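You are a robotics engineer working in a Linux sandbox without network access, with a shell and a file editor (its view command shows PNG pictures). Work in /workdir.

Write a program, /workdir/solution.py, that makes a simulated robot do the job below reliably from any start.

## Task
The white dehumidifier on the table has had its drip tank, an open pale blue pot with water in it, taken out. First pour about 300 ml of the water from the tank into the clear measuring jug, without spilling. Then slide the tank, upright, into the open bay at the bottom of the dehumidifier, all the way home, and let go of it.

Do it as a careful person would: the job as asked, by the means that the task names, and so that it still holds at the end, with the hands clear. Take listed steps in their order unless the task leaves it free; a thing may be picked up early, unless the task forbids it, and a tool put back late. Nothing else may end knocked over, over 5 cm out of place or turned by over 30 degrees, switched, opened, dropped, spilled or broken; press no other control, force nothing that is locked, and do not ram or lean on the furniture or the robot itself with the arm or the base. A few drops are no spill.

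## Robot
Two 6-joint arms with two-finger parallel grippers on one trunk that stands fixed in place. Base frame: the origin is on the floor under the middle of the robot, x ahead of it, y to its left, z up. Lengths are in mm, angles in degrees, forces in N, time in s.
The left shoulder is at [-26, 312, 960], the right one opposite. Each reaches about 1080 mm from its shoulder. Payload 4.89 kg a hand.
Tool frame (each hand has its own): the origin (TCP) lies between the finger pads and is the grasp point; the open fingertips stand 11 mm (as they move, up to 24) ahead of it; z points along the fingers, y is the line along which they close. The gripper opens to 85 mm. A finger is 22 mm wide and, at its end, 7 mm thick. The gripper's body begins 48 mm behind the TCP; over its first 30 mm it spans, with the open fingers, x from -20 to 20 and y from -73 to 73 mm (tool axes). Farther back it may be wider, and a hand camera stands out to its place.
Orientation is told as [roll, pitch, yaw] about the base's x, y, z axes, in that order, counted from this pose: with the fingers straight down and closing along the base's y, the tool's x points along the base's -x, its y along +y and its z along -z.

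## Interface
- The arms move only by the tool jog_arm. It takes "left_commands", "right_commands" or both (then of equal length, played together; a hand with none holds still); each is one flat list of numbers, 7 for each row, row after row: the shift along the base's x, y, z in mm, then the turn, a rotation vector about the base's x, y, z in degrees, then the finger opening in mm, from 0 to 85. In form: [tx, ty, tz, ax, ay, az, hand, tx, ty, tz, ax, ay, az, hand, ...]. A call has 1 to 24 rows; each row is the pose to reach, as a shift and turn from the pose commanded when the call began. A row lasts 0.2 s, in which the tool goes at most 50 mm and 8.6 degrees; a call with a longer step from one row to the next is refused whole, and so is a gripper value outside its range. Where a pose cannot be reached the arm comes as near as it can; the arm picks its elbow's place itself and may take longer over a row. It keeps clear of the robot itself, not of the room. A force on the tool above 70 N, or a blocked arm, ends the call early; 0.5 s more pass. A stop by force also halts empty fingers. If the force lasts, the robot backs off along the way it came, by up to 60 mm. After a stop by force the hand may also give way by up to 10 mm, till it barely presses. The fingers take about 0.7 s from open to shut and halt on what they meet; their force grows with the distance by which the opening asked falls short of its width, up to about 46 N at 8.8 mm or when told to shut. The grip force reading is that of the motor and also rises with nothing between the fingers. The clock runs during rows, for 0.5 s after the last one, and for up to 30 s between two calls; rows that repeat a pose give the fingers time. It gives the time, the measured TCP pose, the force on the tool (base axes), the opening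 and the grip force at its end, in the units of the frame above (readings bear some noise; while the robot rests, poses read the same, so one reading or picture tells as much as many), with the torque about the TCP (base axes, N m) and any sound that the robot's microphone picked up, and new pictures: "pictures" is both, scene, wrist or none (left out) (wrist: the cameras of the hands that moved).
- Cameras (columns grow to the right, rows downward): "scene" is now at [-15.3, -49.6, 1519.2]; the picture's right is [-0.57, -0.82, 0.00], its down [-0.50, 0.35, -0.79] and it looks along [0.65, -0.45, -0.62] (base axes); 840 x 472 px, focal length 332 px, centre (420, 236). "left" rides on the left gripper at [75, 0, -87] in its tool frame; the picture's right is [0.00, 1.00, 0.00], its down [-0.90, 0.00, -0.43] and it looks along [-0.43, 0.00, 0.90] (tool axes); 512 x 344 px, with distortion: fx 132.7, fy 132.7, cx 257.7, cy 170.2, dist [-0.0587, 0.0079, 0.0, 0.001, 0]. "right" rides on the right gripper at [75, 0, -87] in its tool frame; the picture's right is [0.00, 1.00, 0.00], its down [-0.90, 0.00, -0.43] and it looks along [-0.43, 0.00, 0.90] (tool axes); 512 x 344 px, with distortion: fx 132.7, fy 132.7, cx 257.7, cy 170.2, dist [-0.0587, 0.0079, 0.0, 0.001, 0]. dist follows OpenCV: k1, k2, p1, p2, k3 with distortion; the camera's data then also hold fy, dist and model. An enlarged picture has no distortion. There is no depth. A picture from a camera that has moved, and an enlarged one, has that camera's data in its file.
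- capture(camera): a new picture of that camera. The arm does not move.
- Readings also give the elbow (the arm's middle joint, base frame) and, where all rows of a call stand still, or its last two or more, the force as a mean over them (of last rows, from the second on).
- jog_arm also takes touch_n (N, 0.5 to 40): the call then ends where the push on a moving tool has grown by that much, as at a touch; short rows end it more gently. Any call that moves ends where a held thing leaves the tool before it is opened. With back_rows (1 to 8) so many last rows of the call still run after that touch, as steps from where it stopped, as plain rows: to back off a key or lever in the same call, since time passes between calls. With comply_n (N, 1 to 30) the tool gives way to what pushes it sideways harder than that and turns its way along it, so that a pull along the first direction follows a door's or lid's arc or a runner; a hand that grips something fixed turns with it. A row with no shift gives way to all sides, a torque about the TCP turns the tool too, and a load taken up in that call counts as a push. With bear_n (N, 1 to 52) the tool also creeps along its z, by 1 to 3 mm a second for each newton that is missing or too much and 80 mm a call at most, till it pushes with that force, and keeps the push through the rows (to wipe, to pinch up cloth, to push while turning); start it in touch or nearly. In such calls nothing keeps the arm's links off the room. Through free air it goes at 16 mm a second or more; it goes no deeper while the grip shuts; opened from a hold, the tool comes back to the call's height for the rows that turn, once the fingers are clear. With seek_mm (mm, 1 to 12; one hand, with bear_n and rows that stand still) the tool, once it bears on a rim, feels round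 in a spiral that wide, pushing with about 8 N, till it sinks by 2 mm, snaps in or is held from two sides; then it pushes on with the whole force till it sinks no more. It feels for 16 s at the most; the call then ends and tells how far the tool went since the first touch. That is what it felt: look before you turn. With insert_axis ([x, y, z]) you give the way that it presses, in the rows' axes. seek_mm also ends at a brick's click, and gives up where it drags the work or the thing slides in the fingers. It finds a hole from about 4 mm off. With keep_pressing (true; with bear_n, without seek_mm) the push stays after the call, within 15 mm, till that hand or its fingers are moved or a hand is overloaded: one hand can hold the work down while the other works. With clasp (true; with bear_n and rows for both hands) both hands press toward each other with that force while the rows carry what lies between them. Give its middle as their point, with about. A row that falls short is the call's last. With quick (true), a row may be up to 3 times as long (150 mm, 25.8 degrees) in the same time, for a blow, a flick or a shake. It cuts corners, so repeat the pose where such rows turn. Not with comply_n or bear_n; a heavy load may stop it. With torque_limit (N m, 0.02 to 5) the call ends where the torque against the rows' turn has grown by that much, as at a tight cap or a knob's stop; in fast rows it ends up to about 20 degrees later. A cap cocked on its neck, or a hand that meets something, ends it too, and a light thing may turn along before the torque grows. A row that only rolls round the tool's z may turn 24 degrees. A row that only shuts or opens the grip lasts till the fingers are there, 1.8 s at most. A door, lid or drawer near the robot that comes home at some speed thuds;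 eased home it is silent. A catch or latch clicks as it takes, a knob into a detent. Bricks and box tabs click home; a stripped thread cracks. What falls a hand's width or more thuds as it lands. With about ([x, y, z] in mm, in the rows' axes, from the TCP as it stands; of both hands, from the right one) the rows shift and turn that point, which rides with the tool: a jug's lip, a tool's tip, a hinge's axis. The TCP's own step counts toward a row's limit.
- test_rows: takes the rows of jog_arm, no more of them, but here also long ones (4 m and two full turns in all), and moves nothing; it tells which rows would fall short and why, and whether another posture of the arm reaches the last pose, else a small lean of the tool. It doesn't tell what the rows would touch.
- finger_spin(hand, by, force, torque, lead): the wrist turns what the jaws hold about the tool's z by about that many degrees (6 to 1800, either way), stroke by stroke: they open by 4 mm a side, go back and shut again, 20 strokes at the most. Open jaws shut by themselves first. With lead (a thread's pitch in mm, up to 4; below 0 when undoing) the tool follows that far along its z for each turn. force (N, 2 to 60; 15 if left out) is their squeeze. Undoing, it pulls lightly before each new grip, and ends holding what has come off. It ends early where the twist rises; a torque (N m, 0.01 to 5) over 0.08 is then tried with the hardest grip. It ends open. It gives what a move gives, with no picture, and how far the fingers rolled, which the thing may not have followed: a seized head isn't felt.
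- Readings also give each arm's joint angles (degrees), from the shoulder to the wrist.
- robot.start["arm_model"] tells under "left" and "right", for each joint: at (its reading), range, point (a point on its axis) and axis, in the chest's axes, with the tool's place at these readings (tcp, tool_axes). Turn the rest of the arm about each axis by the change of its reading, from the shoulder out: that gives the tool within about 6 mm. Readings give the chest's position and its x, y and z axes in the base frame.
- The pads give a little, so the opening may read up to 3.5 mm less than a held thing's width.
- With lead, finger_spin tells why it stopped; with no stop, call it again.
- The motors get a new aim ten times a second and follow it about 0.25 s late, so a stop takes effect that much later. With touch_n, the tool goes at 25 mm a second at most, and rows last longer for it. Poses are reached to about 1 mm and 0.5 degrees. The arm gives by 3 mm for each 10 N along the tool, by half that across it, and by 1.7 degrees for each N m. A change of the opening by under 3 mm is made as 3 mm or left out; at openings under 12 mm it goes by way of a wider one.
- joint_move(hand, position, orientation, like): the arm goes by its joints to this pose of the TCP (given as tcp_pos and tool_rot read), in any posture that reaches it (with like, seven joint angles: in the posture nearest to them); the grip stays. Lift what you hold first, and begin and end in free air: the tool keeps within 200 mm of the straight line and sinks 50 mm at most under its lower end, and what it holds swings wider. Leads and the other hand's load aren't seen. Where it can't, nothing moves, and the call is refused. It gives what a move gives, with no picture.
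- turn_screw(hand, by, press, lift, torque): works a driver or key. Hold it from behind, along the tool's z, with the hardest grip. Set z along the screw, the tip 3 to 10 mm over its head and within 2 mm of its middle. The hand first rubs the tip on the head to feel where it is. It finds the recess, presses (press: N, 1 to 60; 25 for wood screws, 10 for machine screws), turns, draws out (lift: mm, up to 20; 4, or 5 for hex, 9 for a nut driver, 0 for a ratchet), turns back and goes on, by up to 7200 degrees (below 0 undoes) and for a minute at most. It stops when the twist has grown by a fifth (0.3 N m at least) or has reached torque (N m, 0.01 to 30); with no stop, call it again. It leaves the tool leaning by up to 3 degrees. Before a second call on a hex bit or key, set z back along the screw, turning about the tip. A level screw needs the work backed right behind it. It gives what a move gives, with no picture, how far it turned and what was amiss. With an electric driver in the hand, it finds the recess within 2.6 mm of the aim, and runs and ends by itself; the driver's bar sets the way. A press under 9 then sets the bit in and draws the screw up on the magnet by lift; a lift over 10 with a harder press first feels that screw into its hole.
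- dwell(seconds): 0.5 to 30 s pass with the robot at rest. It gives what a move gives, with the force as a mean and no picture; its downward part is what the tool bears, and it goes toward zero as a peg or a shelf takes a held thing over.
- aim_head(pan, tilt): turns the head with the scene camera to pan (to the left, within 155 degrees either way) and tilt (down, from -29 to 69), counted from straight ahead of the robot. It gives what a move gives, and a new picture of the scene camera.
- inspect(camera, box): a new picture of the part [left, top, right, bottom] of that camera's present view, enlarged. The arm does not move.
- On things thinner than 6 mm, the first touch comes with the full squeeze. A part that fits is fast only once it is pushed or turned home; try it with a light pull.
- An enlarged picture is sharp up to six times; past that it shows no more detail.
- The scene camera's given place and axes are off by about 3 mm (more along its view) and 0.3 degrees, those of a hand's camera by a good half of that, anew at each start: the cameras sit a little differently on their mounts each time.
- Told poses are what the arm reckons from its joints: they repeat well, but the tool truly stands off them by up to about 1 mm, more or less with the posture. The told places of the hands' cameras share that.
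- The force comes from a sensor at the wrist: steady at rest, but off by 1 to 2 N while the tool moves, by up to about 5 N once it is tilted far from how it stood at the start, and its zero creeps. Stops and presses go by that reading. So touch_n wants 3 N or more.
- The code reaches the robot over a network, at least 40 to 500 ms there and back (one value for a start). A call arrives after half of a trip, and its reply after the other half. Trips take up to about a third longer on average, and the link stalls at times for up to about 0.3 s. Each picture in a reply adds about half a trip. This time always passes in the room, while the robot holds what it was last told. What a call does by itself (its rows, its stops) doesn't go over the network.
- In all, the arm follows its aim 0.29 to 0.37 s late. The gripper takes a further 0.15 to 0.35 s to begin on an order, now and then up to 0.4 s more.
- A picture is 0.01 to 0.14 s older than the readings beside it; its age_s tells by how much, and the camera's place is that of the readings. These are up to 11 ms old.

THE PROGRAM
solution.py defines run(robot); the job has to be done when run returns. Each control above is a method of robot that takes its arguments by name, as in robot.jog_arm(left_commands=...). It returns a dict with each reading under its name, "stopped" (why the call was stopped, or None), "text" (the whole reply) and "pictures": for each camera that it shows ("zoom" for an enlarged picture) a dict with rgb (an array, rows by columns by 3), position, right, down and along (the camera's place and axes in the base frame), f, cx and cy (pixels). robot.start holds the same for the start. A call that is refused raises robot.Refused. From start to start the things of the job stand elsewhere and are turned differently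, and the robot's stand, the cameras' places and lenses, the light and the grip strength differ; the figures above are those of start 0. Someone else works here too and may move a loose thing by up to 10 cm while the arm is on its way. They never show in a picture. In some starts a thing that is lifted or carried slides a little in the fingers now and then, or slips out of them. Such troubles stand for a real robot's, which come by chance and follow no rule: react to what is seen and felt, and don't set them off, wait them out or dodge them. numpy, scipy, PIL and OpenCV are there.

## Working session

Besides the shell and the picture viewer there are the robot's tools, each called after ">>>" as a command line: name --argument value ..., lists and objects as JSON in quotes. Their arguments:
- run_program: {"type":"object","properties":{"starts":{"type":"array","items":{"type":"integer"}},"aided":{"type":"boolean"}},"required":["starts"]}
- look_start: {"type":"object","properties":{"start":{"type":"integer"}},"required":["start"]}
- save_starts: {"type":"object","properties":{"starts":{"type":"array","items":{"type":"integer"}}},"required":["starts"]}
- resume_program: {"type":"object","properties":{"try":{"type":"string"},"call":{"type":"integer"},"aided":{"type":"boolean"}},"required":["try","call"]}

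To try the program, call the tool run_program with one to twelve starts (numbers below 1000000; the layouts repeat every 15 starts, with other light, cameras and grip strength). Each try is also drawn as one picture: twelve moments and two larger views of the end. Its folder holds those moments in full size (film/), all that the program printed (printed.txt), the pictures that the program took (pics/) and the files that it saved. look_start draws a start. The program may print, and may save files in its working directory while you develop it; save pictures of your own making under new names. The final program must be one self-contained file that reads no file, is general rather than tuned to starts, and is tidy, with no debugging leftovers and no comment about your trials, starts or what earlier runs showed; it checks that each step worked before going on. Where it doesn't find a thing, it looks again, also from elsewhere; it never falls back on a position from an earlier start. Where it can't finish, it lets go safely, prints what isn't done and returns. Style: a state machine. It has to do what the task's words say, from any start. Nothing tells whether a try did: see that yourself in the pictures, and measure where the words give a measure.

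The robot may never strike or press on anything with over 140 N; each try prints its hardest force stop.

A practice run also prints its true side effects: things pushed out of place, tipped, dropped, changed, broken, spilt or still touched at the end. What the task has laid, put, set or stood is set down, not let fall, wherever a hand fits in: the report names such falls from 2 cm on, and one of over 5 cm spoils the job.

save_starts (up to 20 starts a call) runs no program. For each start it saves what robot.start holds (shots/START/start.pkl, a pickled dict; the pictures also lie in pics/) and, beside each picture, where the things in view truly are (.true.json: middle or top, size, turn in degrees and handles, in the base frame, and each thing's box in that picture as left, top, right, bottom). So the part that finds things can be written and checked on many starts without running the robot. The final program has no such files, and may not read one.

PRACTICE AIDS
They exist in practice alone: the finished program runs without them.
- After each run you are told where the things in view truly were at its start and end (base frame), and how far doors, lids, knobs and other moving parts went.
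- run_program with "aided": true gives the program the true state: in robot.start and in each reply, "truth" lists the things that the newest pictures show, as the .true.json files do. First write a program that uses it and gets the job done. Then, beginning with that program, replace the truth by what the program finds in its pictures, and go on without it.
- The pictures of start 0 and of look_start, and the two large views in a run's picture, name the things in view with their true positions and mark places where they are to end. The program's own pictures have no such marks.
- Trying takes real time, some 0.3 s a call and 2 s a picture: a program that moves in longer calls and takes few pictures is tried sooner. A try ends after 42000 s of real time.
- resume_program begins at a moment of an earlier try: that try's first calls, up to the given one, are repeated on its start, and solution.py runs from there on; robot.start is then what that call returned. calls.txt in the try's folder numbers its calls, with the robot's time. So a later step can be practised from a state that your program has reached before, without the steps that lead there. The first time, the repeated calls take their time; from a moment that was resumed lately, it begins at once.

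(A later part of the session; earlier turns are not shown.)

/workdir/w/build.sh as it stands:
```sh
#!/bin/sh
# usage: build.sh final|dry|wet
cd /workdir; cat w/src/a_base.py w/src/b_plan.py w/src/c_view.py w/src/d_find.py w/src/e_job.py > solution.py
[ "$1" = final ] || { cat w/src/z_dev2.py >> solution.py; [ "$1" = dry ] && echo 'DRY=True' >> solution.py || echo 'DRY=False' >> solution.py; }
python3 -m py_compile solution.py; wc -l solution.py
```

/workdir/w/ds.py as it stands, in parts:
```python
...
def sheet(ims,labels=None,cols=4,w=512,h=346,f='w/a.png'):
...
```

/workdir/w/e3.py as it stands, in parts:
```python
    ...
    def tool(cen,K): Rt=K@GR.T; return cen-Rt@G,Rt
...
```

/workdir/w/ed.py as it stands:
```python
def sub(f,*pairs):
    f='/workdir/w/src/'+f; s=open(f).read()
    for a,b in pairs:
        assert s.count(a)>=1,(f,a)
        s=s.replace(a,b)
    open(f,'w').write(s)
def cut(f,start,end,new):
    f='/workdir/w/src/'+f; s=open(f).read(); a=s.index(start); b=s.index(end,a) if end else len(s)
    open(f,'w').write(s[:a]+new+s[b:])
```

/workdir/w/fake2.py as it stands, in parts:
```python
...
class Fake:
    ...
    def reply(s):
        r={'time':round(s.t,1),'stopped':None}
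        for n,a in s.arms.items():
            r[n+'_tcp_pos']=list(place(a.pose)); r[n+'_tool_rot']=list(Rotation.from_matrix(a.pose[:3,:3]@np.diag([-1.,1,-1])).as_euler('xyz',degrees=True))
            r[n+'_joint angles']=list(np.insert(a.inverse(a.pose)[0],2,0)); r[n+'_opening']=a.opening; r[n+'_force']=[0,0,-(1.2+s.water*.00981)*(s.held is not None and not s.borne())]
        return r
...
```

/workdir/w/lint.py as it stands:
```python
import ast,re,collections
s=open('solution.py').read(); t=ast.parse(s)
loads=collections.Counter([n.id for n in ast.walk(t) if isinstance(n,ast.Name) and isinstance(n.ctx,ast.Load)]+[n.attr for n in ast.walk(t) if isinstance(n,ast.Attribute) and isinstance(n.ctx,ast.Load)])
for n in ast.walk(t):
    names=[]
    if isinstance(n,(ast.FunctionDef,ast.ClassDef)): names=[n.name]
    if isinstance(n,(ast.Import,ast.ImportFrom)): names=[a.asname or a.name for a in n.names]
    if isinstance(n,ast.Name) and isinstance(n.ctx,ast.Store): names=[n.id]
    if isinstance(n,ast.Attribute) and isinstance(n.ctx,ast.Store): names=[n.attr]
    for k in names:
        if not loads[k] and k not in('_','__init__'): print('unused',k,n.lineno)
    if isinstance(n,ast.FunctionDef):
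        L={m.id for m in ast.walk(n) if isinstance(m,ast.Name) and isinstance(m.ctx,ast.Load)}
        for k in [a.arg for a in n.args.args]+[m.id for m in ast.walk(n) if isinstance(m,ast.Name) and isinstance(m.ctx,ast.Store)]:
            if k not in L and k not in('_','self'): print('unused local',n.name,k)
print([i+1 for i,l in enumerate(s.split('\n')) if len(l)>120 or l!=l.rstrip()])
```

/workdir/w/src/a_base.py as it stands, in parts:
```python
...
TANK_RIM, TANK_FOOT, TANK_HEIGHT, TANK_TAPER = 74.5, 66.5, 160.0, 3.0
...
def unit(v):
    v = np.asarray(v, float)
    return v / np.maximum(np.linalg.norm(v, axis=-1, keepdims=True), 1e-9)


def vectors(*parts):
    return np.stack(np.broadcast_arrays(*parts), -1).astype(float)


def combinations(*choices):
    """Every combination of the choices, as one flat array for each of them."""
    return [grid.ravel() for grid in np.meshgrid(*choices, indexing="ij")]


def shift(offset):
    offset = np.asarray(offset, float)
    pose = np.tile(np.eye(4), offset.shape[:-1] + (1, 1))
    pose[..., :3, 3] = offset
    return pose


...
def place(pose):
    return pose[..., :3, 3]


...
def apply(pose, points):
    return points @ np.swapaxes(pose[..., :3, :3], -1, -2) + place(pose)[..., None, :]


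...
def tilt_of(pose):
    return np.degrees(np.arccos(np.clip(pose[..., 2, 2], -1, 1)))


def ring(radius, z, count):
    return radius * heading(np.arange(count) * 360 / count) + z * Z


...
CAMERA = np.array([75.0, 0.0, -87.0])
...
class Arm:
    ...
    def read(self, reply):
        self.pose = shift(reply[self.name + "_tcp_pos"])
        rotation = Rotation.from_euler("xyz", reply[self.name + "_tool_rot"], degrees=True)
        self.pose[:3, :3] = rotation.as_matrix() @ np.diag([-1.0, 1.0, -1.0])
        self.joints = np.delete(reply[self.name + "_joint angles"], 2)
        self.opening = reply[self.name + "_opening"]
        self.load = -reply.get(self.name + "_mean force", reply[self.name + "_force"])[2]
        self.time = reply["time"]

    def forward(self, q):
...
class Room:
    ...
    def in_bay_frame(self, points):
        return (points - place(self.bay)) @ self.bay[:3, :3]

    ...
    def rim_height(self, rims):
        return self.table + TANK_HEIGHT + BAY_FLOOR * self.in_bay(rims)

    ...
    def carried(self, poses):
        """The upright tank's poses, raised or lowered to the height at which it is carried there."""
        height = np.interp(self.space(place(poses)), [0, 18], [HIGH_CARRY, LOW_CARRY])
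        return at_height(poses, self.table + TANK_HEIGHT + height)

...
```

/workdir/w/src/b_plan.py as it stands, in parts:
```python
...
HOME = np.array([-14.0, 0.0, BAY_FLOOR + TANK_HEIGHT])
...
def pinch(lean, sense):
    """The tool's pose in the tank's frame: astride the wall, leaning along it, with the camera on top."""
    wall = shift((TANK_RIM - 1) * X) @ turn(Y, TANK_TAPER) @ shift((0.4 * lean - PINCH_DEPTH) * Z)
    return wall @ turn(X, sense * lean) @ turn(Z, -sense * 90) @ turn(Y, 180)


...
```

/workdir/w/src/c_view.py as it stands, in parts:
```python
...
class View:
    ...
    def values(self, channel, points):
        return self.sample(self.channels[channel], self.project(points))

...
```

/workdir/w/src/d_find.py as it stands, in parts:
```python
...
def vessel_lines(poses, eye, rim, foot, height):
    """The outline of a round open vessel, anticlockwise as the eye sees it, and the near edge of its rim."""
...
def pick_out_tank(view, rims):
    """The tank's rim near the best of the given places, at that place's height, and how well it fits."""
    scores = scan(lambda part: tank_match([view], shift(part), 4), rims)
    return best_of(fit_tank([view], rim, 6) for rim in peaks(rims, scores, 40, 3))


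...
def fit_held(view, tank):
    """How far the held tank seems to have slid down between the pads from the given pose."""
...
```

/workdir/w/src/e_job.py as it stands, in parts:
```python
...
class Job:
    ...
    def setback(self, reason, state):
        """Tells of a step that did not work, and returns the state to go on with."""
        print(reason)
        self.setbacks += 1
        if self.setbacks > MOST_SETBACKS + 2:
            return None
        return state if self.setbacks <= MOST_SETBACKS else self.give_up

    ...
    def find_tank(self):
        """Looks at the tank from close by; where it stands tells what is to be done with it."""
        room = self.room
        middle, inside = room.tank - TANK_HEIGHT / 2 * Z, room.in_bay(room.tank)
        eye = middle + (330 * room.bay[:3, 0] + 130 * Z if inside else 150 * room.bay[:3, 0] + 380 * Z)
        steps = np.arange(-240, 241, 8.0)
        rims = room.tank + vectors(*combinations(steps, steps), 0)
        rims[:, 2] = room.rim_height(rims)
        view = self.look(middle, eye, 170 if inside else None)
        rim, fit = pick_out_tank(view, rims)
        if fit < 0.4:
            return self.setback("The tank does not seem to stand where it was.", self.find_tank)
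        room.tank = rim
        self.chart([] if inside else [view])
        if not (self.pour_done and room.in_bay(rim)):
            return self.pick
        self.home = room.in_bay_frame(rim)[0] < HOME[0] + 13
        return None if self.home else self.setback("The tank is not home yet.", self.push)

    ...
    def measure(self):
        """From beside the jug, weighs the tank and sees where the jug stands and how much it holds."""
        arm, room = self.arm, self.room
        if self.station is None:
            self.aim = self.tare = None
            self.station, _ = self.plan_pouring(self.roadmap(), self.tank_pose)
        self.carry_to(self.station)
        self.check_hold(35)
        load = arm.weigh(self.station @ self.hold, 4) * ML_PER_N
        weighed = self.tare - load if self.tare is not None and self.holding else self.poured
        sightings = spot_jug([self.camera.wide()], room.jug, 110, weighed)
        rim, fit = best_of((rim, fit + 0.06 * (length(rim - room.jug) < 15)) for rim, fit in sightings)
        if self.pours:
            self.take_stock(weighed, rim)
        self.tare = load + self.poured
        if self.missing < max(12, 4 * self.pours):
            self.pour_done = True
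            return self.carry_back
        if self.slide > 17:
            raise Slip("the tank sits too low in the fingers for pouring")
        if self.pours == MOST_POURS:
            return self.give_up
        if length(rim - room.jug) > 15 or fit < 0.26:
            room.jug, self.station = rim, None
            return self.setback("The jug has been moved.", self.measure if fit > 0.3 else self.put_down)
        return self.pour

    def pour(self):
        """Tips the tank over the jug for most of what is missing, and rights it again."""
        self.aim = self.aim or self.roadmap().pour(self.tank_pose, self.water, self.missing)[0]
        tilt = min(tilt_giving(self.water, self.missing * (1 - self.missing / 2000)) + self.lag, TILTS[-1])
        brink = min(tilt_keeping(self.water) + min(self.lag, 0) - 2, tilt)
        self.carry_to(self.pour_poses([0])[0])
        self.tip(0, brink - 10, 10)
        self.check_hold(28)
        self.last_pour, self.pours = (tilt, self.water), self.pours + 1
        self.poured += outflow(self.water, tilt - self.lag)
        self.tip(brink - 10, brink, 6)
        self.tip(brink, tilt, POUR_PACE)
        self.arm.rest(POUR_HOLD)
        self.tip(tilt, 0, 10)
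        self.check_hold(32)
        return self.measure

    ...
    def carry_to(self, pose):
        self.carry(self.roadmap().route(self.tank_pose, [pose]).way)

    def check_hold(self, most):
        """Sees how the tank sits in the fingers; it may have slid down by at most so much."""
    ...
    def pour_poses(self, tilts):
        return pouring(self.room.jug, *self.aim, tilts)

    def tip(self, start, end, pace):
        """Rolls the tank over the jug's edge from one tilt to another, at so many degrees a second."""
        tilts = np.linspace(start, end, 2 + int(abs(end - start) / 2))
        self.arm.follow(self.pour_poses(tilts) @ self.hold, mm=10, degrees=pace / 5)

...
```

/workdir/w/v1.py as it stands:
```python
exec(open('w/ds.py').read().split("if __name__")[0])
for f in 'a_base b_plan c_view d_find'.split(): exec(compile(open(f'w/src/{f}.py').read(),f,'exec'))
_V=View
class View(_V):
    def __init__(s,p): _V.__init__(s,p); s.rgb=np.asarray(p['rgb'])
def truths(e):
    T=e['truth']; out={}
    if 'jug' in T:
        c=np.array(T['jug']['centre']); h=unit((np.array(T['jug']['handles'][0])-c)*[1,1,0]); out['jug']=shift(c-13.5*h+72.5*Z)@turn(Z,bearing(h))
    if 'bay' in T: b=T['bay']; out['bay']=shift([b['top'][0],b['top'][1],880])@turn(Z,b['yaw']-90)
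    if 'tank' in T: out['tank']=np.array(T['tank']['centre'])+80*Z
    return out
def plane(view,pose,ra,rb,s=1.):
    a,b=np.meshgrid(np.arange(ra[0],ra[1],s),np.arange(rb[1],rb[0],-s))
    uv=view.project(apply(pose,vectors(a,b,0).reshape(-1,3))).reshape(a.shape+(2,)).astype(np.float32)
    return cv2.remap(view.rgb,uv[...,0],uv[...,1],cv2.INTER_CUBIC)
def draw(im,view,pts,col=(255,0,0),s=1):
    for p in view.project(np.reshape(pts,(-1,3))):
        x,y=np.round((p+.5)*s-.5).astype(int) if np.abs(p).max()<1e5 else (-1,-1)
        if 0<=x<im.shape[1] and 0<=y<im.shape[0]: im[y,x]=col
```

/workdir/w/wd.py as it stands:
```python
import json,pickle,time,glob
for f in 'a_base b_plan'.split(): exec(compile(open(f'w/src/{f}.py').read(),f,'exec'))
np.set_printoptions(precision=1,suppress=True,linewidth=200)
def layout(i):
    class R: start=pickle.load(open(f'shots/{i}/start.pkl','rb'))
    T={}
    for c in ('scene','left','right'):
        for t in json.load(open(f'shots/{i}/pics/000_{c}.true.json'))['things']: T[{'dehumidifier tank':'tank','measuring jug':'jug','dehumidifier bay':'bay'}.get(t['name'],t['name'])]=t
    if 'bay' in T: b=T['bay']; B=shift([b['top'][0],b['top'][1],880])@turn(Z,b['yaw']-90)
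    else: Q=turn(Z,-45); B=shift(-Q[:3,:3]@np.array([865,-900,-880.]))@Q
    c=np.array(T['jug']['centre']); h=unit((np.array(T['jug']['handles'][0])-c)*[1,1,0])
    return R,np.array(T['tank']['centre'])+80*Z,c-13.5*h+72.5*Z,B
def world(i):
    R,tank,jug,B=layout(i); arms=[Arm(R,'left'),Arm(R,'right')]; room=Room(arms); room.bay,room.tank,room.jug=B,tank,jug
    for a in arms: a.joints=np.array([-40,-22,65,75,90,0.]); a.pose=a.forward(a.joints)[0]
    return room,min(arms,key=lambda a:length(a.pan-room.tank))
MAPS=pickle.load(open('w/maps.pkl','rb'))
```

View /workdir/w/lev.png

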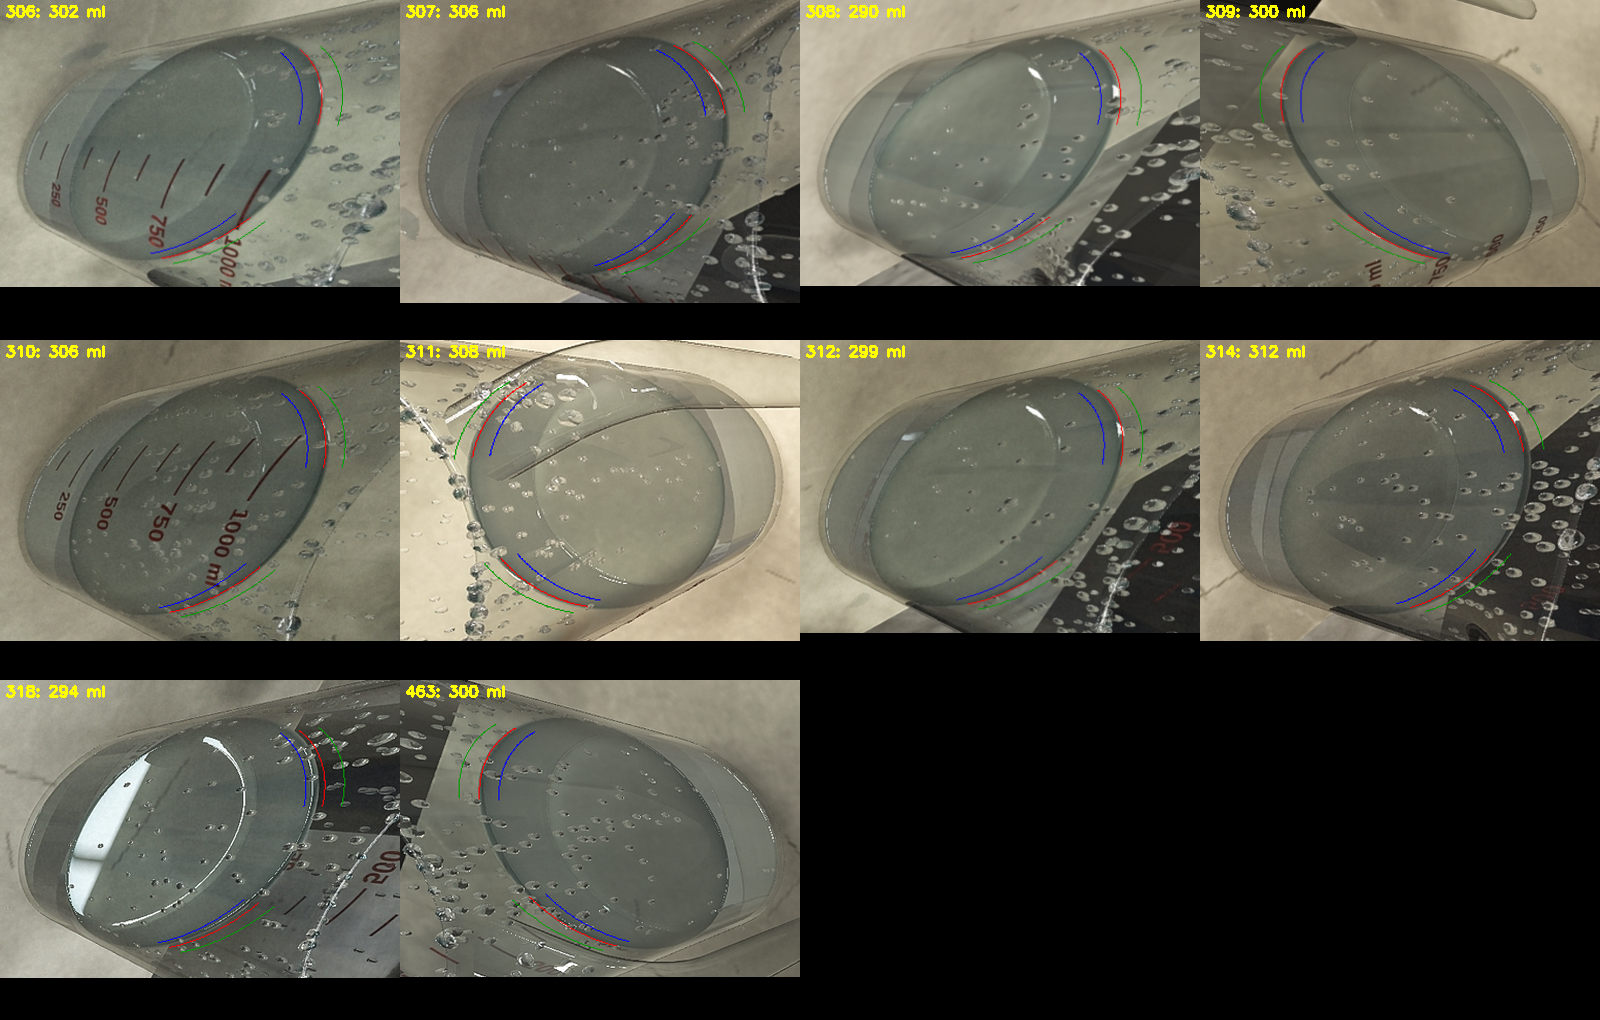

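```bash
cd /workdir && cat > w/fin.py <<'E'
exec(open('w/v1.py').read())
import json,os
ns={}; exec(open('w/wd.py').read(),ns)
def load(f):
    p=json.load(open(f)); p['rgb']=cv2.imread(f[:-4]+'png')[...,::-1]; return View(p)
if __name__=='__main__':
  ims=[];L=[]
  for d in sorted(sum([glob.glob(f'runs/{p}') for p in sys.argv[1:]],[])):
    n=int(d.split('start')[1]); room,_=ns['world'](n%15 if n%15 not in (5,9) else {5:20,9:24}[n%15])
    fs=sorted(glob.glob(d+'/pics/*.json'))
    if len(fs)<5: continue
    for f in fs[-3 if n==311 else -1:]:
        v=load(f); home=apply(room.bay,HOME[None])[0]; steps=np.arange(-240,241,8.); rims=home+vectors(*combinations(steps,steps),0); rims[:,2]=room.rim_height(rims)
        rim,fit=pick_out_tank(v,rims); print(n,os.path.basename(f),room.in_bay_frame(rim),round(fit,2),'warm',round(float(np.median(v.values('warm',(rim+ring(40,-80,8))[None]))),2))
        if fit<.5:
            im=v.rgb.copy(); draw(im,v,vessel_lines(shift(rim[None]),v.eye,TANK_RIM,TANK_FOOT,TANK_HEIGHT)[0]); ims+=[im,np.clip(v.channels['unlike']*500,0,255).astype(np.uint8)]; L+=[f'{n} {fit:.2f}','unlike']
  sheet(ims,L,cols=4,w=400,h=270)
E
python3 w/fin.py '026_*' '032_*'
```

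```text
300 189_zoom.json [-16.3  -0.8 190. ] 0.69 warm -0.24
301 148_zoom.json [-13.5   0.2 190. ] 0.57 warm -0.22
302 152_zoom.json [-12.5  -3.5 190. ] 0.7 warm -0.22
304 149_zoom.json [-15.1  -1.  190. ] 0.7 warm -0.24
305 155_zoom.json [-12.7  -5.1 190. ] 0.72 warm -0.22
306 196_zoom.json [-15.2  -0.9 190. ] 0.63 warm -0.23
307 151_zoom.json [-16.2   0.8 190. ] 0.69 warm -0.21
308 123_zoom.json [-15.8   1.5 190. ] 0.69 warm -0.24
309 150_zoom.json [-17.7 -51.3 190. ] 0.68 warm -0.23
310 261_zoom.json [-11.5  -1.7 190. ] 0.59 warm -0.24
311 151_zoom.json [-16.9  -8.2 190. ] 0.38 warm -0.26
311 153_zoom.json [-15.3  -8.  190. ] 0.36 warm -0.23
311 155_zoom.json [-14.5  -8.9 190. ] 0.5 warm -0.25
312 151_zoom.json [-12.   -4.3 190. ] 0.68 warm -0.24
314 154_zoom.json [-14.1  -1.5 190. ] 0.59 warm -0.23
318 183_zoom.json [-15.9  -3.5 190. ] 0.73 warm -0.21
463 146_zoom.json [-13.    0.5 190. ] 0.48 warm -0.22
```

View /workdir/w/a.png

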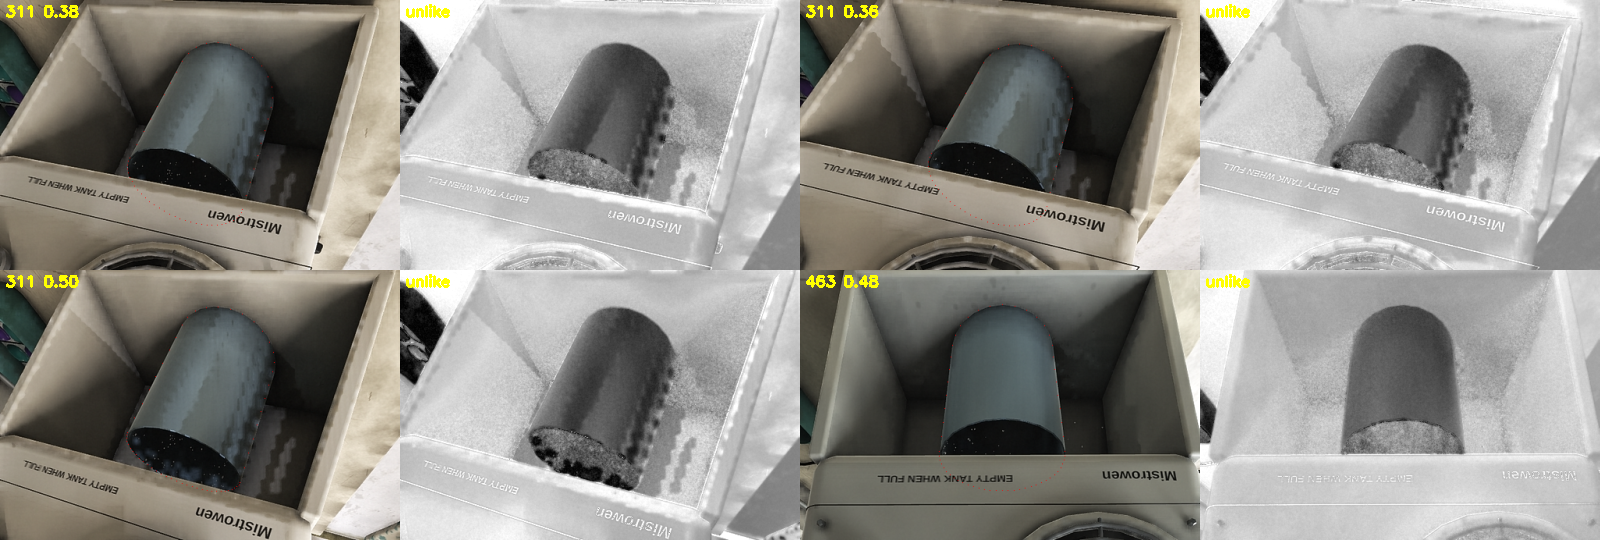

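```bash
cd /workdir && cat > w/held.py <<'E'
"""slide in every wide picture of an unaided try where the tank is held with a straight pinch"""
exec(open('w/fin.py').read().split("if __name__")[0])
CAM=np.eye(4); CAM[:3,:3]=np.array([[0,1,0],unit([-.903,0,-.43]),unit([-.43,0,.903])]).T; CAM[:3,3]=CAMERA
ims=[];L=[]
for d in sys.argv[1:]:
    calls=[l.split() for l in open(f'runs/{d}/calls.txt')]; calls=[c for c in calls if c[3] in('capture','inspect')]
    fs=sorted(glob.glob(f'runs/{d}/pics/*.json'))[3:]; out=[]
    for c,f in zip(calls,fs):
        if 'zoom' in f: continue
        v=load(f); P=shift(v.eye); P[:3,:3]=v.axes; tool=P@np.linalg.inv(CAM)
        if v.channels['light'][200:225,245:253].mean()>4.2 or v.channels['light'][200:225,264:270].mean()>4.2 or v.eye[2]>1290: out.append('|'); continue
        left=v.channels['warm'][120:200,100:220].mean()<v.channels['warm'][120:200,290:410].mean()
        h=[pinch(0,s) for s in(1,-1)]; h=[x for x in h if (place(np.linalg.inv(x))[1]<0)==left][0]
        T=tool@np.linalg.inv(h); s=fit_held(v,T); out.append(f't{float(c[1]):.0f}/{tilt_of(T):.0f}deg/h{place(T)[2]-1040:.0f}:{s:.0f}')
        if s>27: ims.append(v.rgb); L.append(d[-3:]+' '+out[-1])
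    print(d,' '.join(out))
sheet(ims,L,cols=3)
E
python3 w/held.py 032_start306 032_start310 032_start318
```

```text
032_start306 | | | | | | | t62/0deg/h43:40 | | | | | t120/1deg/h42:2 | t171/0deg/h72:9 t182/0deg/h48:8 t192/1deg/h47:11 t213/59deg/h106:26 t240/0deg/h96:39 | | t282/1deg/h40:-1 t290/0deg/h41:-0 t296/0deg/h41:-1 t306/0deg/h41:-1 | t349/28deg/h48:12 t353/28deg/h56:11
032_start310 | | | | | | t54/1deg/h37:0 t61/0deg/h36:0 t67/1deg/h40:43 | t96/0deg/h36:2 t103/0deg/h38:1 t107/0deg/h39:2 t117/1deg/h39:1 t136/52deg/h103:41 | t186/0deg/h36:-1 t193/0deg/h36:-1 t199/1deg/h37:0 t208/0deg/h38:0 t228/54deg/h100:21 t259/0deg/h90:32 | t298/1deg/h36:25 | t329/0deg/h37:5 t336/1deg/h36:5 t341/0deg/h41:13 t351/0deg/h49:13 t371/64deg/h97:24 t394/0deg/h92:28 t405/0deg/h63:30 t414/0deg/h67:36 | t453/28deg/h43:5 t458/28deg/h52:5
032_start318 | | | | | | | t62/1deg/h38:2 t71/0deg/h40:2 t75/0deg/h39:21 t86/0deg/h59:21 | t126/0deg/h39:2 t134/0deg/h39:2 t138/0deg/h39:2 t149/0deg/h39:3 t168/50deg/h107:10 t202/0deg/h78:10 t212/0deg/h46:11 t223/0deg/h48:11 t242/58deg/h106:11 t269/0deg/h80:12 t280/0deg/h48:18 t291/1deg/h54:18 | t334/28deg/h46:11 t339/28deg/h53:11
```

View /workdir/w/a.png

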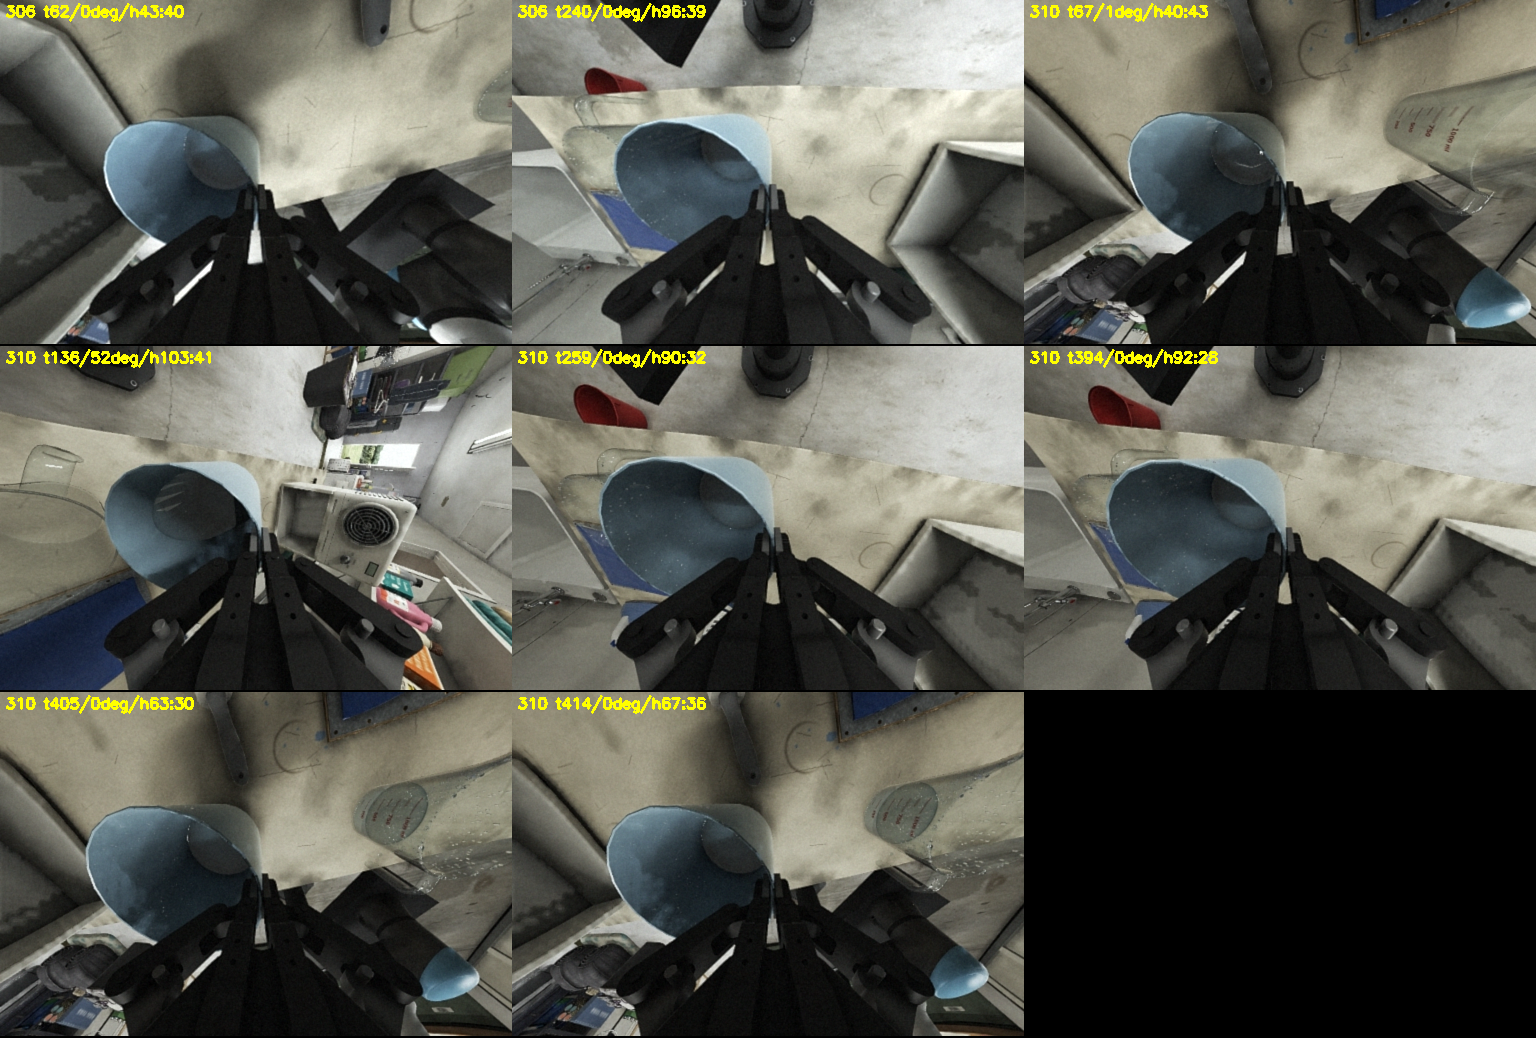

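```bash
cd /workdir && python3 - <<'E'
exec(open('w/ed.py').read())
sub('a_base.py',('''        self.time = reply["time"]
''',''))
sub('e_job.py',
('''        self.carry_to(self.pour_poses([0])[0])
        self.tip(0, brink - 10, 10)
        self.check_hold(28)
''','''        self.carry_to(self.room.carried(self.pour_poses([0]))[0])
        self.check_hold(19)
        self.tip(0, brink - 10, 10)
        self.check_hold(26)
'''),
('if self.slide > 17:','if self.slide > 15:'),
('''        if fit < 0.4:
            return self.setback("The tank does not seem''','''        if fit < (0.3 if inside else 0.4):      # the bay's ceiling may hide part of the rim
            return self.setback("The tank does not seem'''))
E
sh w/build.sh final; python3 w/lint.py; rm -rf keep/src_033; cp -r w/src keep/src_033; (python3 w/fake2.py 4 > w/f0.txt &  python3 w/fake2.py 5 > w/f1.txt; wait); cat w/f0.txt w/f1.txt | sed 's/ in the fingers//g;s/the tank //g'
```

```text
1361 solution.py
[]
4 0 t252 held123 cpu26 jug299 lean-0 aside0 lean28 OK 
4 1 t246 held117 cpu20 jug299 lean-0 aside0 lean28 OK 
4 2 t287 held127 cpu33 jug299 lean-0 aside0 lean28 pick: has slid 13 mm lean28 enter_bay: has slid 25 mm lean28 OK 
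4 3 t270 held118 cpu35 jug299 lean-0 aside30 lean28 enter_bay: met something on its way into the bay lean28 at [ 63.  -0. 190.] OK 
4 4 t279 held130 cpu31 jug293 lean-0 aside0 measure: has slid 52 mm lean-0 lean28 OK 
4 5 t246 held117 cpu22 jug299 lean-0 aside0 lean28 OK 
4 6 t245 held120 cpu24 jug299 lean-0 aside0 lean28 OK 
4 7 t283 held124 cpu43 jug299 lean12 aside0 pour: has slid 34 mm lean-0 lean28 OK 
4 8 t244 held117 cpu22 jug299 lean-0 aside0 lean28 OK 
4 9 t250 held117 cpu25 jug299 lean-0 aside0 lean28 OK 
4 10 t249 held122 cpu29 jug299 lean-0 aside0 lean28 OK 
4 11 t372 held158 cpu39 jug293 lean-20 LIMIT (array([ -1.4,  64.9,   0. ,  74.6,  72.2, 128.1]), np pour: the left arm fell short of its aim lean-28 pour: has slid 33 mm lean-28 lean28 at [ 66. -30. 190.] OK 
4 12 t247 held118 cpu22 jug299 lean-0 aside0 lean28 OK 
4 13 t252 held122 cpu30 jug299 lean-6 aside0 lean-28 OK 
4 14 t238 held112 cpu31 jug299 lean12 aside0 lean28 OK 
5 0 t245 held116 cpu22 jug299 lean28 aside0 lean28 OK 
5 1 t247 held119 cpu23 jug299 lean-0 aside0 lean28 OK 
5 2 t287 held131 cpu34 jug293 lean-6 aside0 measure: sits too low for pouring lean-6 lean28 OK 
5 3 t283 held128 cpu24 jug294 lean-0 aside0 measure: sits too low for pouring lean-0 lean28 OK 
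5 4 t253 held128 cpu29 jug299 lean-0 aside0 lean28 OK 
5 5 t248 held120 cpu21 jug299 lean-0 aside0 lean28 OK 
5 6 t249 held122 cpu25 jug299 lean-0 aside0 lean28 OK 
5 7 t383 held166 cpu70 jug299 lean12 pick: has slid 14 mm lean12 pour: has slid 27 mm lean-6 pick: has slid 18 mm lean-6 aside0 lean28 OK 
5 8 t273 held128 cpu32 jug295 lean-0 aside0 measure: sits too low for pouring lean-0 lean28 OK 
5 9 t261 held123 cpu26 jug299 lean0 aside0 lean28 OK 
5 10 t310 held155 cpu33 jug294 lean-0 aside0 pour: has slid 28 mm lean-0 lean28 OK 
5 11 t271 held121 cpu19 jug299 lean-28 aside0 lean28 OK 
5 12 t314 held150 cpu42 jug299 lean-0 pour: has slid 25 mm lean0 aside0 lean28 OK 
5 13 t245 held107 cpu35 jug299 lean-0 aside0 lean-28 OK 
5 14 t246 held120 cpu31 jug299 lean-0 aside0 lean28 OK 
```

>>> run_program --starts '[319,320,321,322,323,324,325,326,327,328,329,330]'

```text
start 319: the program ran to its end; ended at 291 s after 120 calls; force stops 0; side effects: none; picture: runs/033_start319/film.png
truly, at the start (base frame, mm): dehumidifier tank middle [801.0, -499.0, 960.0], turned 172.0 degrees; measuring jug middle [260.0, -650.0, 952.0], turned -116.0 degrees; dehumidifier bay top [930.0, -272.0, 910.0], turned -45.0 degrees
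truly, at the end (base frame, mm): dehumidifier tank middle [939.0, -260.0, 990.0], turned -160.0 degrees; measuring jug middle [260.0, -650.0, 952.0], turned -116.0 degrees; dehumidifier fan middle [817.0, -286.0, 1270.0], turned to -0.0 degrees (shut 0.0, open 360.0); dehumidifier dial middle [926.0, -403.0, 1245.0], turned to 0.0 degrees (shut 0.0, open 120.0); dehumidifier middle [955.0, -247.0, 1130.0], turned -45.0 degrees
truly, parts that move: dehumidifier fan turns from 0 (shut) to 360 (open) degrees: -0 at the start, -0 to -0 on the way, -0 at the end; dehumidifier dial turns from 0 (shut) to 120 (open) degrees: 0 at the start, 0 to 0 on the way, 0 at the end; laundry scale tare button slides from 0 (shut) to 2 (open) mm: -0 at the start, -0 to -0 on the way, -0 at the end
The jug holds about 304 ml.
The tank is home in the bay.

start 320: the program ran to its end; ended at 333 s after 121 calls; force stops 0; side effects: none; picture: runs/033_start320/film.png
truly, at the start (base frame, mm): dehumidifier tank middle [866.0, -244.0, 960.0], turned 13.0 degrees; measuring jug middle [522.0, -441.0, 952.0], turned 126.0 degrees; dehumidifier bay top [1071.0, -131.0, 910.0], turned -45.0 degrees
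truly, at the end (base frame, mm): dehumidifier tank middle [1080.0, -118.0, 990.0], turned 48.0 degrees; measuring jug middle [522.0, -441.0, 952.0], turned 126.0 degrees; dehumidifier dial middle [1067.0, -262.0, 1245.0], turned to 0.0 degrees (shut 0.0, open 120.0); dehumidifier fan middle [958.0, -145.0, 1270.0], turned to 0.0 degrees (shut 0.0, open 360.0); dehumidifier middle [1096.0, -106.0, 1130.0], turned -45.0 degrees; lint roller middle [778.0, -552.0, 906.0], turned -45.0 degrees
truly, parts that move: dehumidifier fan turns from 0 (shut) to 360 (open) degrees: -0 at the start, -0 to -0 on the way, 0 at the end; dehumidifier dial turns from 0 (shut) to 120 (open) degrees: 0 at the start, 0 to 0 on the way, 0 at the end; laundry scale tare button slides from 0 (shut) to 2 (open) mm: -0 at the start, -0 to -0 on the way, -0 at the end
The jug holds about 303 ml.
The tank is home in the bay.

start 321: the program ran to its end; ended at 470 s after 216 calls; force stops 0; side effects: none; picture: runs/033_start321/film.png
truly, at the start (base frame, mm): dehumidifier tank middle [694.0, -378.0, 960.0], turned 8.0 degrees; measuring jug middle [297.0, -668.0, 952.0], turned 132.0 degrees; dehumidifier bay top [930.0, -272.0, 910.0], turned -45.0 degrees
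truly, at the end (base frame, mm): dehumidifier tank middle [940.0, -261.0, 990.0], turned -87.0 degrees; measuring jug middle [297.0, -668.0, 952.0], turned 132.0 degrees; dehumidifier fan middle [817.0, -286.0, 1270.0], turned to 0.0 degrees (shut 0.0, open 360.0); dehumidifier dial middle [926.0, -404.0, 1245.0], turned to 0.0 degrees (shut 0.0, open 120.0); dehumidifier middle [955.0, -247.0, 1130.0], turned -45.0 degrees
truly, parts that move: dehumidifier fan turns from 0 (shut) to 360 (open) degrees: -0 at the start, -0 to -0 on the way, 0 at the end; dehumidifier dial turns from 0 (shut) to 120 (open) degrees: 0 at the start, 0 to 0 on the way, 0 at the end; laundry scale tare button slides from 0 (shut) to 2 (open) mm: -0 at the start, -0 to -0 on the way, -0 at the end
measure: the tank has slid 40 mm in the fingers
pick: the tank has slid 42 mm in the fingers
pour: the tank has slid 43 mm in the fingers
pick: the tank has slid 41 mm in the fingers
The jug holds about 297 ml.
The tank is home in the bay.

start 322: the program ran to its end; ended at 330 s after 124 calls; force stops 0; side effects: none; picture: runs/033_start322/film.png
truly, at the start (base frame, mm): dehumidifier tank middle [960.0, -390.0, 960.0], turned 160.0 degrees; measuring jug middle [444.0, -483.0, 952.0], turned 166.0 degrees; dehumidifier bay top [1071.0, -130.0, 910.0], turned -45.0 degrees
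truly, at the end (base frame, mm): dehumidifier tank middle [1081.0, -119.0, 990.0], turned 173.0 degrees; measuring jug middle [444.0, -483.0, 952.0], turned 166.0 degrees; dehumidifier dial middle [1067.0, -262.0, 1245.0], turned to 0.0 degrees (shut 0.0, open 120.0); dehumidifier fan middle [958.0, -145.0, 1270.0], turned to -0.0 degrees (shut 0.0, open 360.0); dehumidifier middle [1096.0, -106.0, 1130.0], turned -45.0 degrees; lint roller middle [778.0, -551.0, 906.0], turned -45.0 degrees
truly, parts that move: dehumidifier fan turns from 0 (shut) to 360 (open) degrees: -0 at the start, -0 to -0 on the way, -0 at the end; dehumidifier dial turns from 0 (shut) to 120 (open) degrees: 0 at the start, 0 to 0 on the way, 0 at the end; laundry scale tare button slides from 0 (shut) to 2 (open) mm: -0 at the start, -0 to -0 on the way, -0 at the end
The jug holds about 297 ml.
The tank is home in the bay.

start 323: the program ran to its end; ended at 483 s after 217 calls; force stops 0; side effects: none; picture: runs/033_start323/film.png
truly, at the start (base frame, mm): dehumidifier tank middle [813.0, -313.0, 960.0], turned 47.0 degrees; measuring jug middle [475.0, -434.0, 952.0], turned -159.0 degrees; dehumidifier bay top [1036.0, -166.0, 910.0], turned -45.0 degrees
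truly, at the end (base frame, mm): dehumidifier tank middle [1045.0, -155.0, 990.0], turned -108.0 degrees; measuring jug middle [475.0, -434.0, 952.0], turned -159.0 degrees; dehumidifier fan middle [923.0, -180.0, 1270.0], turned to -0.0 degrees (shut 0.0, open 360.0); dehumidifier dial middle [1032.0, -298.0, 1245.0], turned to 0.0 degrees (shut 0.0, open 120.0); dehumidifier middle [1061.0, -141.0, 1130.0], turned -45.0 degrees
truly, parts that move: dehumidifier fan turns from 0 (shut) to 360 (open) degrees: -0 at the start, -0 to -0 on the way, -0 at the end; dehumidifier dial turns from 0 (shut) to 120 (open) degrees: 0 at the start, 0 to 0 on the way, 0 at the end; laundry scale tare button slides from 0 (shut) to 2 (open) mm: -0 at the start, -0 to -0 on the way, -0 at the end; stain spray trigger turns from 0 (shut) to 20 (open) degrees: -0 at the start, -0 to -0 on the way, -0 at the end
pour: the tank has slid 42 mm in the fingers
pick: the tank has slid 37 mm in the fingers
measure: the tank sits too low in the fingers for pouring
The jug holds about 309 ml.
The tank is home in the bay.

start 324: the program ran to its end; ended at 325 s after 121 calls; force stops 0; side effects: none; picture: runs/033_start324/film.png
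truly, at the start (base frame, mm): dehumidifier tank middle [278.0, 1098.0, 960.0], turned -15.0 degrees; measuring jug middle [200.0, 742.0, 952.0], turned 145.0 degrees; dehumidifier bay top [-10.0, 1213.0, 910.0], turned 45.0 degrees; dehumidifier fan middle [4.0, 1100.0, 1270.0], turned to -0.0 degrees (shut 0.0, open 360.0); dehumidifier dial middle [121.0, 1208.0, 1245.0], turned to 0.0 degrees (shut 0.0, open 120.0)
truly, at the end (base frame, mm): dehumidifier tank middle [-25.0, 1222.0, 990.0], turned -6.0 degrees; measuring jug middle [200.0, 742.0, 952.0], turned 145.0 degrees; dehumidifier fan middle [4.0, 1100.0, 1270.0], turned to -0.0 degrees (shut 0.0, open 360.0); dehumidifier dial middle [121.0, 1208.0, 1245.0], turned to 0.0 degrees (shut 0.0, open 120.0); dehumidifier middle [-35.0, 1237.0, 1130.0], turned 45.0 degrees
truly, parts that move: dehumidifier fan turns from 0 (shut) to 360 (open) degrees: -0 at the start, -0 to -0 on the way, -0 at the end; dehumidifier dial turns from 0 (shut) to 120 (open) degrees: 0 at the start, 0 to 0 on the way, 0 at the end; laundry scale tare button slides from 0 (shut) to 2 (open) mm: -0 at the start, -0 to -0 on the way, -0 at the end
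The jug holds about 296 ml.
The tank is home in the bay.

start 325: the program ran to its end; ended at 301 s after 119 calls; force stops 0; side effects: none; picture: runs/033_start325/film.png
truly, at the start (base frame, mm): dehumidifier tank middle [844.0, -459.0, 960.0], turned -124.0 degrees; measuring jug middle [376.0, -611.0, 952.0], turned 113.0 degrees; dehumidifier bay top [1001.0, -201.0, 910.0], turned -45.0 degrees
truly, at the end (base frame, mm): dehumidifier tank middle [1009.0, -188.0, 990.0], turned -83.0 degrees; measuring jug middle [376.0, -611.0, 952.0], turned 113.0 degrees; dehumidifier fan middle [888.0, -215.0, 1270.0], turned to 0.0 degrees (shut 0.0, open 360.0); dehumidifier dial middle [997.0, -333.0, 1245.0], turned to 0.0 degrees (shut 0.0, open 120.0); dehumidifier middle [1025.0, -176.0, 1130.0], turned -45.0 degrees
truly, parts that move: dehumidifier fan turns from 0 (shut) to 360 (open) degrees: -0 at the start, -0 to -0 on the way, 0 at the end; dehumidifier dial turns from 0 (shut) to 120 (open) degrees: 0 at the start, 0 to 0 on the way, 0 at the end; laundry scale tare button slides from 0 (shut) to 2 (open) mm: -0 at the start, -0 to -0 on the way, -0 at the end; stain spray trigger turns from 0 (shut) to 20 (open) degrees: -0 at the start, -0 to -0 on the way, -0 at the end
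The jug holds about 299 ml.
The tank is home in the bay.

start 326: the program ran to its end; ended at 322 s after 125 calls; force stops 0; side effects: none; picture: runs/033_start326/film.png
truly, at the start (base frame, mm): dehumidifier tank middle [884.0, 510.0, 960.0], turned 14.0 degrees; measuring jug middle [721.0, 170.0, 952.0], turned 111.0 degrees; dehumidifier bay top [850.0, 865.0, 910.0], turned 0.0 degrees
truly, at the end (base frame, mm): dehumidifier tank middle [847.0, 881.0, 990.0], turned 82.0 degrees; measuring jug middle [721.0, 170.0, 952.0], turned 111.0 degrees; dehumidifier fan middle [780.0, 775.0, 1270.0], turned to -0.0 degrees (shut 0.0, open 360.0); dehumidifier dial middle [940.0, 769.0, 1245.0], turned to 0.0 degrees (shut 0.0, open 120.0); dehumidifier middle [850.0, 900.0, 1130.0], turned 0.0 degrees
truly, parts that move: dehumidifier fan turns from 0 (shut) to 360 (open) degrees: -0 at the start, -0 to -0 on the way, -0 at the end; dehumidifier dial turns from 0 (shut) to 120 (open) degrees: 0 at the start, 0 to 0 on the way, 0 at the end; laundry scale tare button slides from 0 (shut) to 2 (open) mm: -0 at the start, -0 to -0 on the way, -0 at the end; stain spray trigger turns from 0 (shut) to 20 (open) degrees: -0 at the start, -0 to -0 on the way, -0 at the end
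The jug holds about 300 ml.
The tank is home in the bay.

start 327: the program ran to its end; ended at 418 s after 148 calls; force stops 0; side effects: none; picture: runs/033_start327/film.png
truly, at the start (base frame, mm): dehumidifier tank middle [974.0, -364.0, 960.0], turned 129.0 degrees; measuring jug middle [448.0, -479.0, 952.0], turned -101.0 degrees; dehumidifier bay top [1071.0, -130.0, 910.0], turned -45.0 degrees
truly, at the end (base frame, mm): dehumidifier tank middle [1080.0, -118.0, 990.0], turned 146.0 degrees; measuring jug middle [448.0, -479.0, 952.0], turned -101.0 degrees; dehumidifier dial middle [1067.0, -262.0, 1245.0], turned to 0.0 degrees (shut 0.0, open 120.0); dehumidifier fan middle [958.0, -145.0, 1270.0], turned to -0.0 degrees (shut 0.0, open 360.0); dehumidifier middle [1096.0, -106.0, 1130.0], turned -45.0 degrees; lint roller middle [778.0, -551.0, 906.0], turned -45.0 degrees
truly, parts that move: dehumidifier fan turns from 0 (shut) to 360 (open) degrees: -0 at the start, -0 to -0 on the way, -0 at the end; dehumidifier dial turns from 0 (shut) to 120 (open) degrees: 0 at the start, 0 to 0 on the way, 0 at the end; laundry scale tare button slides from 0 (shut) to 2 (open) mm: -0 at the start, -0 to -0 on the way, -0 at the end
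The jug holds about 301 ml.
The tank is home in the bay.

start 328: the program ran to its end; ended at 233 s after 98 calls; force stops 0; side effects: none; picture: runs/033_start328/film.png
truly, at the start (base frame, mm): dehumidifier tank middle [383.0, -963.0, 960.0], turned 14.0 degrees; measuring jug middle [225.0, -704.0, 952.0], turned -77.0 degrees; dehumidifier bay top [615.0, -850.0, 910.0], turned -90.0 degrees; dehumidifier fan middle [525.0, -780.0, 1270.0], turned to -0.0 degrees (shut 0.0, open 360.0)
truly, at the end (base frame, mm): dehumidifier tank middle [631.0, -857.0, 990.0], turned 14.0 degrees; measuring jug middle [225.0, -704.0, 952.0], turned -77.0 degrees; driver charger middle [-229.0, 3380.0, 936.0], turned 0.0 degrees; dehumidifier fan middle [525.0, -780.0, 1270.0], turned to -0.0 degrees (shut 0.0, open 360.0); dehumidifier dial middle [519.0, -940.0, 1245.0], turned to 0.0 degrees (shut 0.0, open 120.0); dehumidifier middle [650.0, -850.0, 1130.0], turned -90.0 degrees; static spray can middle [362.0, -1185.0, 1505.0], turned -179.0 degrees; oxygen powder box middle [482.0, -1199.0, 1495.0], turned -179.0 degrees; wool wash bottle middle [592.0, -1184.0, 1519.0], turned -180.0 degrees
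truly, parts that move: dehumidifier fan turns from 0 (shut) to 360 (open) degrees: -0 at the start, -0 to -0 on the way, -0 at the end; dehumidifier dial turns from 0 (shut) to 120 (open) degrees: 0 at the start, 0 to 0 on the way, 0 at the end; stain spray trigger turns from 0 (shut) to 20 (open) degrees: -0 at the start, -0 to -0 on the way, -0 at the end; laundry scale tare button slides from 0 (shut) to 2 (open) mm: -0 at the start, -0 to -0 on the way, -0 at the end
The jug holds about 294 ml.
The tank is home in the bay.

start 329: the program ran to its end; ended at 292 s after 124 calls; force stops 0; side effects: none; picture: runs/033_start329/film.png
truly, at the start (base frame, mm): dehumidifier tank middle [825.0, -457.0, 960.0], turned -90.0 degrees; measuring jug middle [388.0, -512.0, 952.0], turned -141.0 degrees; dehumidifier bay top [930.0, -272.0, 910.0], turned -45.0 degrees
truly, at the end (base frame, mm): dehumidifier tank middle [939.0, -258.0, 990.0], turned -72.0 degrees; measuring jug middle [388.0, -512.0, 952.0], turned -141.0 degrees; dehumidifier fan middle [817.0, -286.0, 1270.0], turned to -0.0 degrees (shut 0.0, open 360.0); dehumidifier dial middle [926.0, -403.0, 1245.0], turned to 0.0 degrees (shut 0.0, open 120.0); dehumidifier middle [955.0, -247.0, 1130.0], turned -45.0 degrees
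truly, parts that move: dehumidifier fan turns from 0 (shut) to 360 (open) degrees: -0 at the start, -0 to -0 on the way, -0 at the end; dehumidifier dial turns from 0 (shut) to 120 (open) degrees: 0 at the start, 0 to 0 on the way, 0 at the end; laundry scale tare button slides from 0 (shut) to 2 (open) mm: -0 at the start, -0 to -0 on the way, -0 at the end
The jug holds about 300 ml.
The tank is home in the bay.

start 330: the program ran to its end; ended at 317 s after 122 calls; force stops 0; side effects: none; picture: runs/033_start330/film.png
truly, at the start (base frame, mm): dehumidifier tank middle [977.0, -317.0, 960.0], turned -38.0 degrees; measuring jug middle [490.0, -458.0, 952.0], turned 89.0 degrees; dehumidifier bay top [1071.0, -131.0, 910.0], turned -45.0 degrees
truly, at the end (base frame, mm): dehumidifier tank middle [1081.0, -120.0, 990.0], turned 39.0 degrees; measuring jug middle [490.0, -458.0, 952.0], turned 89.0 degrees; dehumidifier fan middle [958.0, -145.0, 1270.0], turned to -0.0 degrees (shut 0.0, open 360.0); dehumidifier dial middle [1067.0, -262.0, 1245.0], turned to 0.0 degrees (shut 0.0, open 120.0); dehumidifier middle [1096.0, -106.0, 1130.0], turned -45.0 degrees; lint roller middle [778.0, -552.0, 906.0], turned -45.0 degrees
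truly, parts that move: dehumidifier fan turns from 0 (shut) to 360 (open) degrees: -0 at the start, -0 to -0 on the way, -0 at the end; dehumidifier dial turns from 0 (shut) to 120 (open) degrees: 0 at the start, 0 to 0 on the way, 0 at the end; laundry scale tare button slides from 0 (shut) to 2 (open) mm: -0 at the start, -0 to -0 on the way, -0 at the end
The jug holds about 288 ml.
The tank is home in the bay.
```

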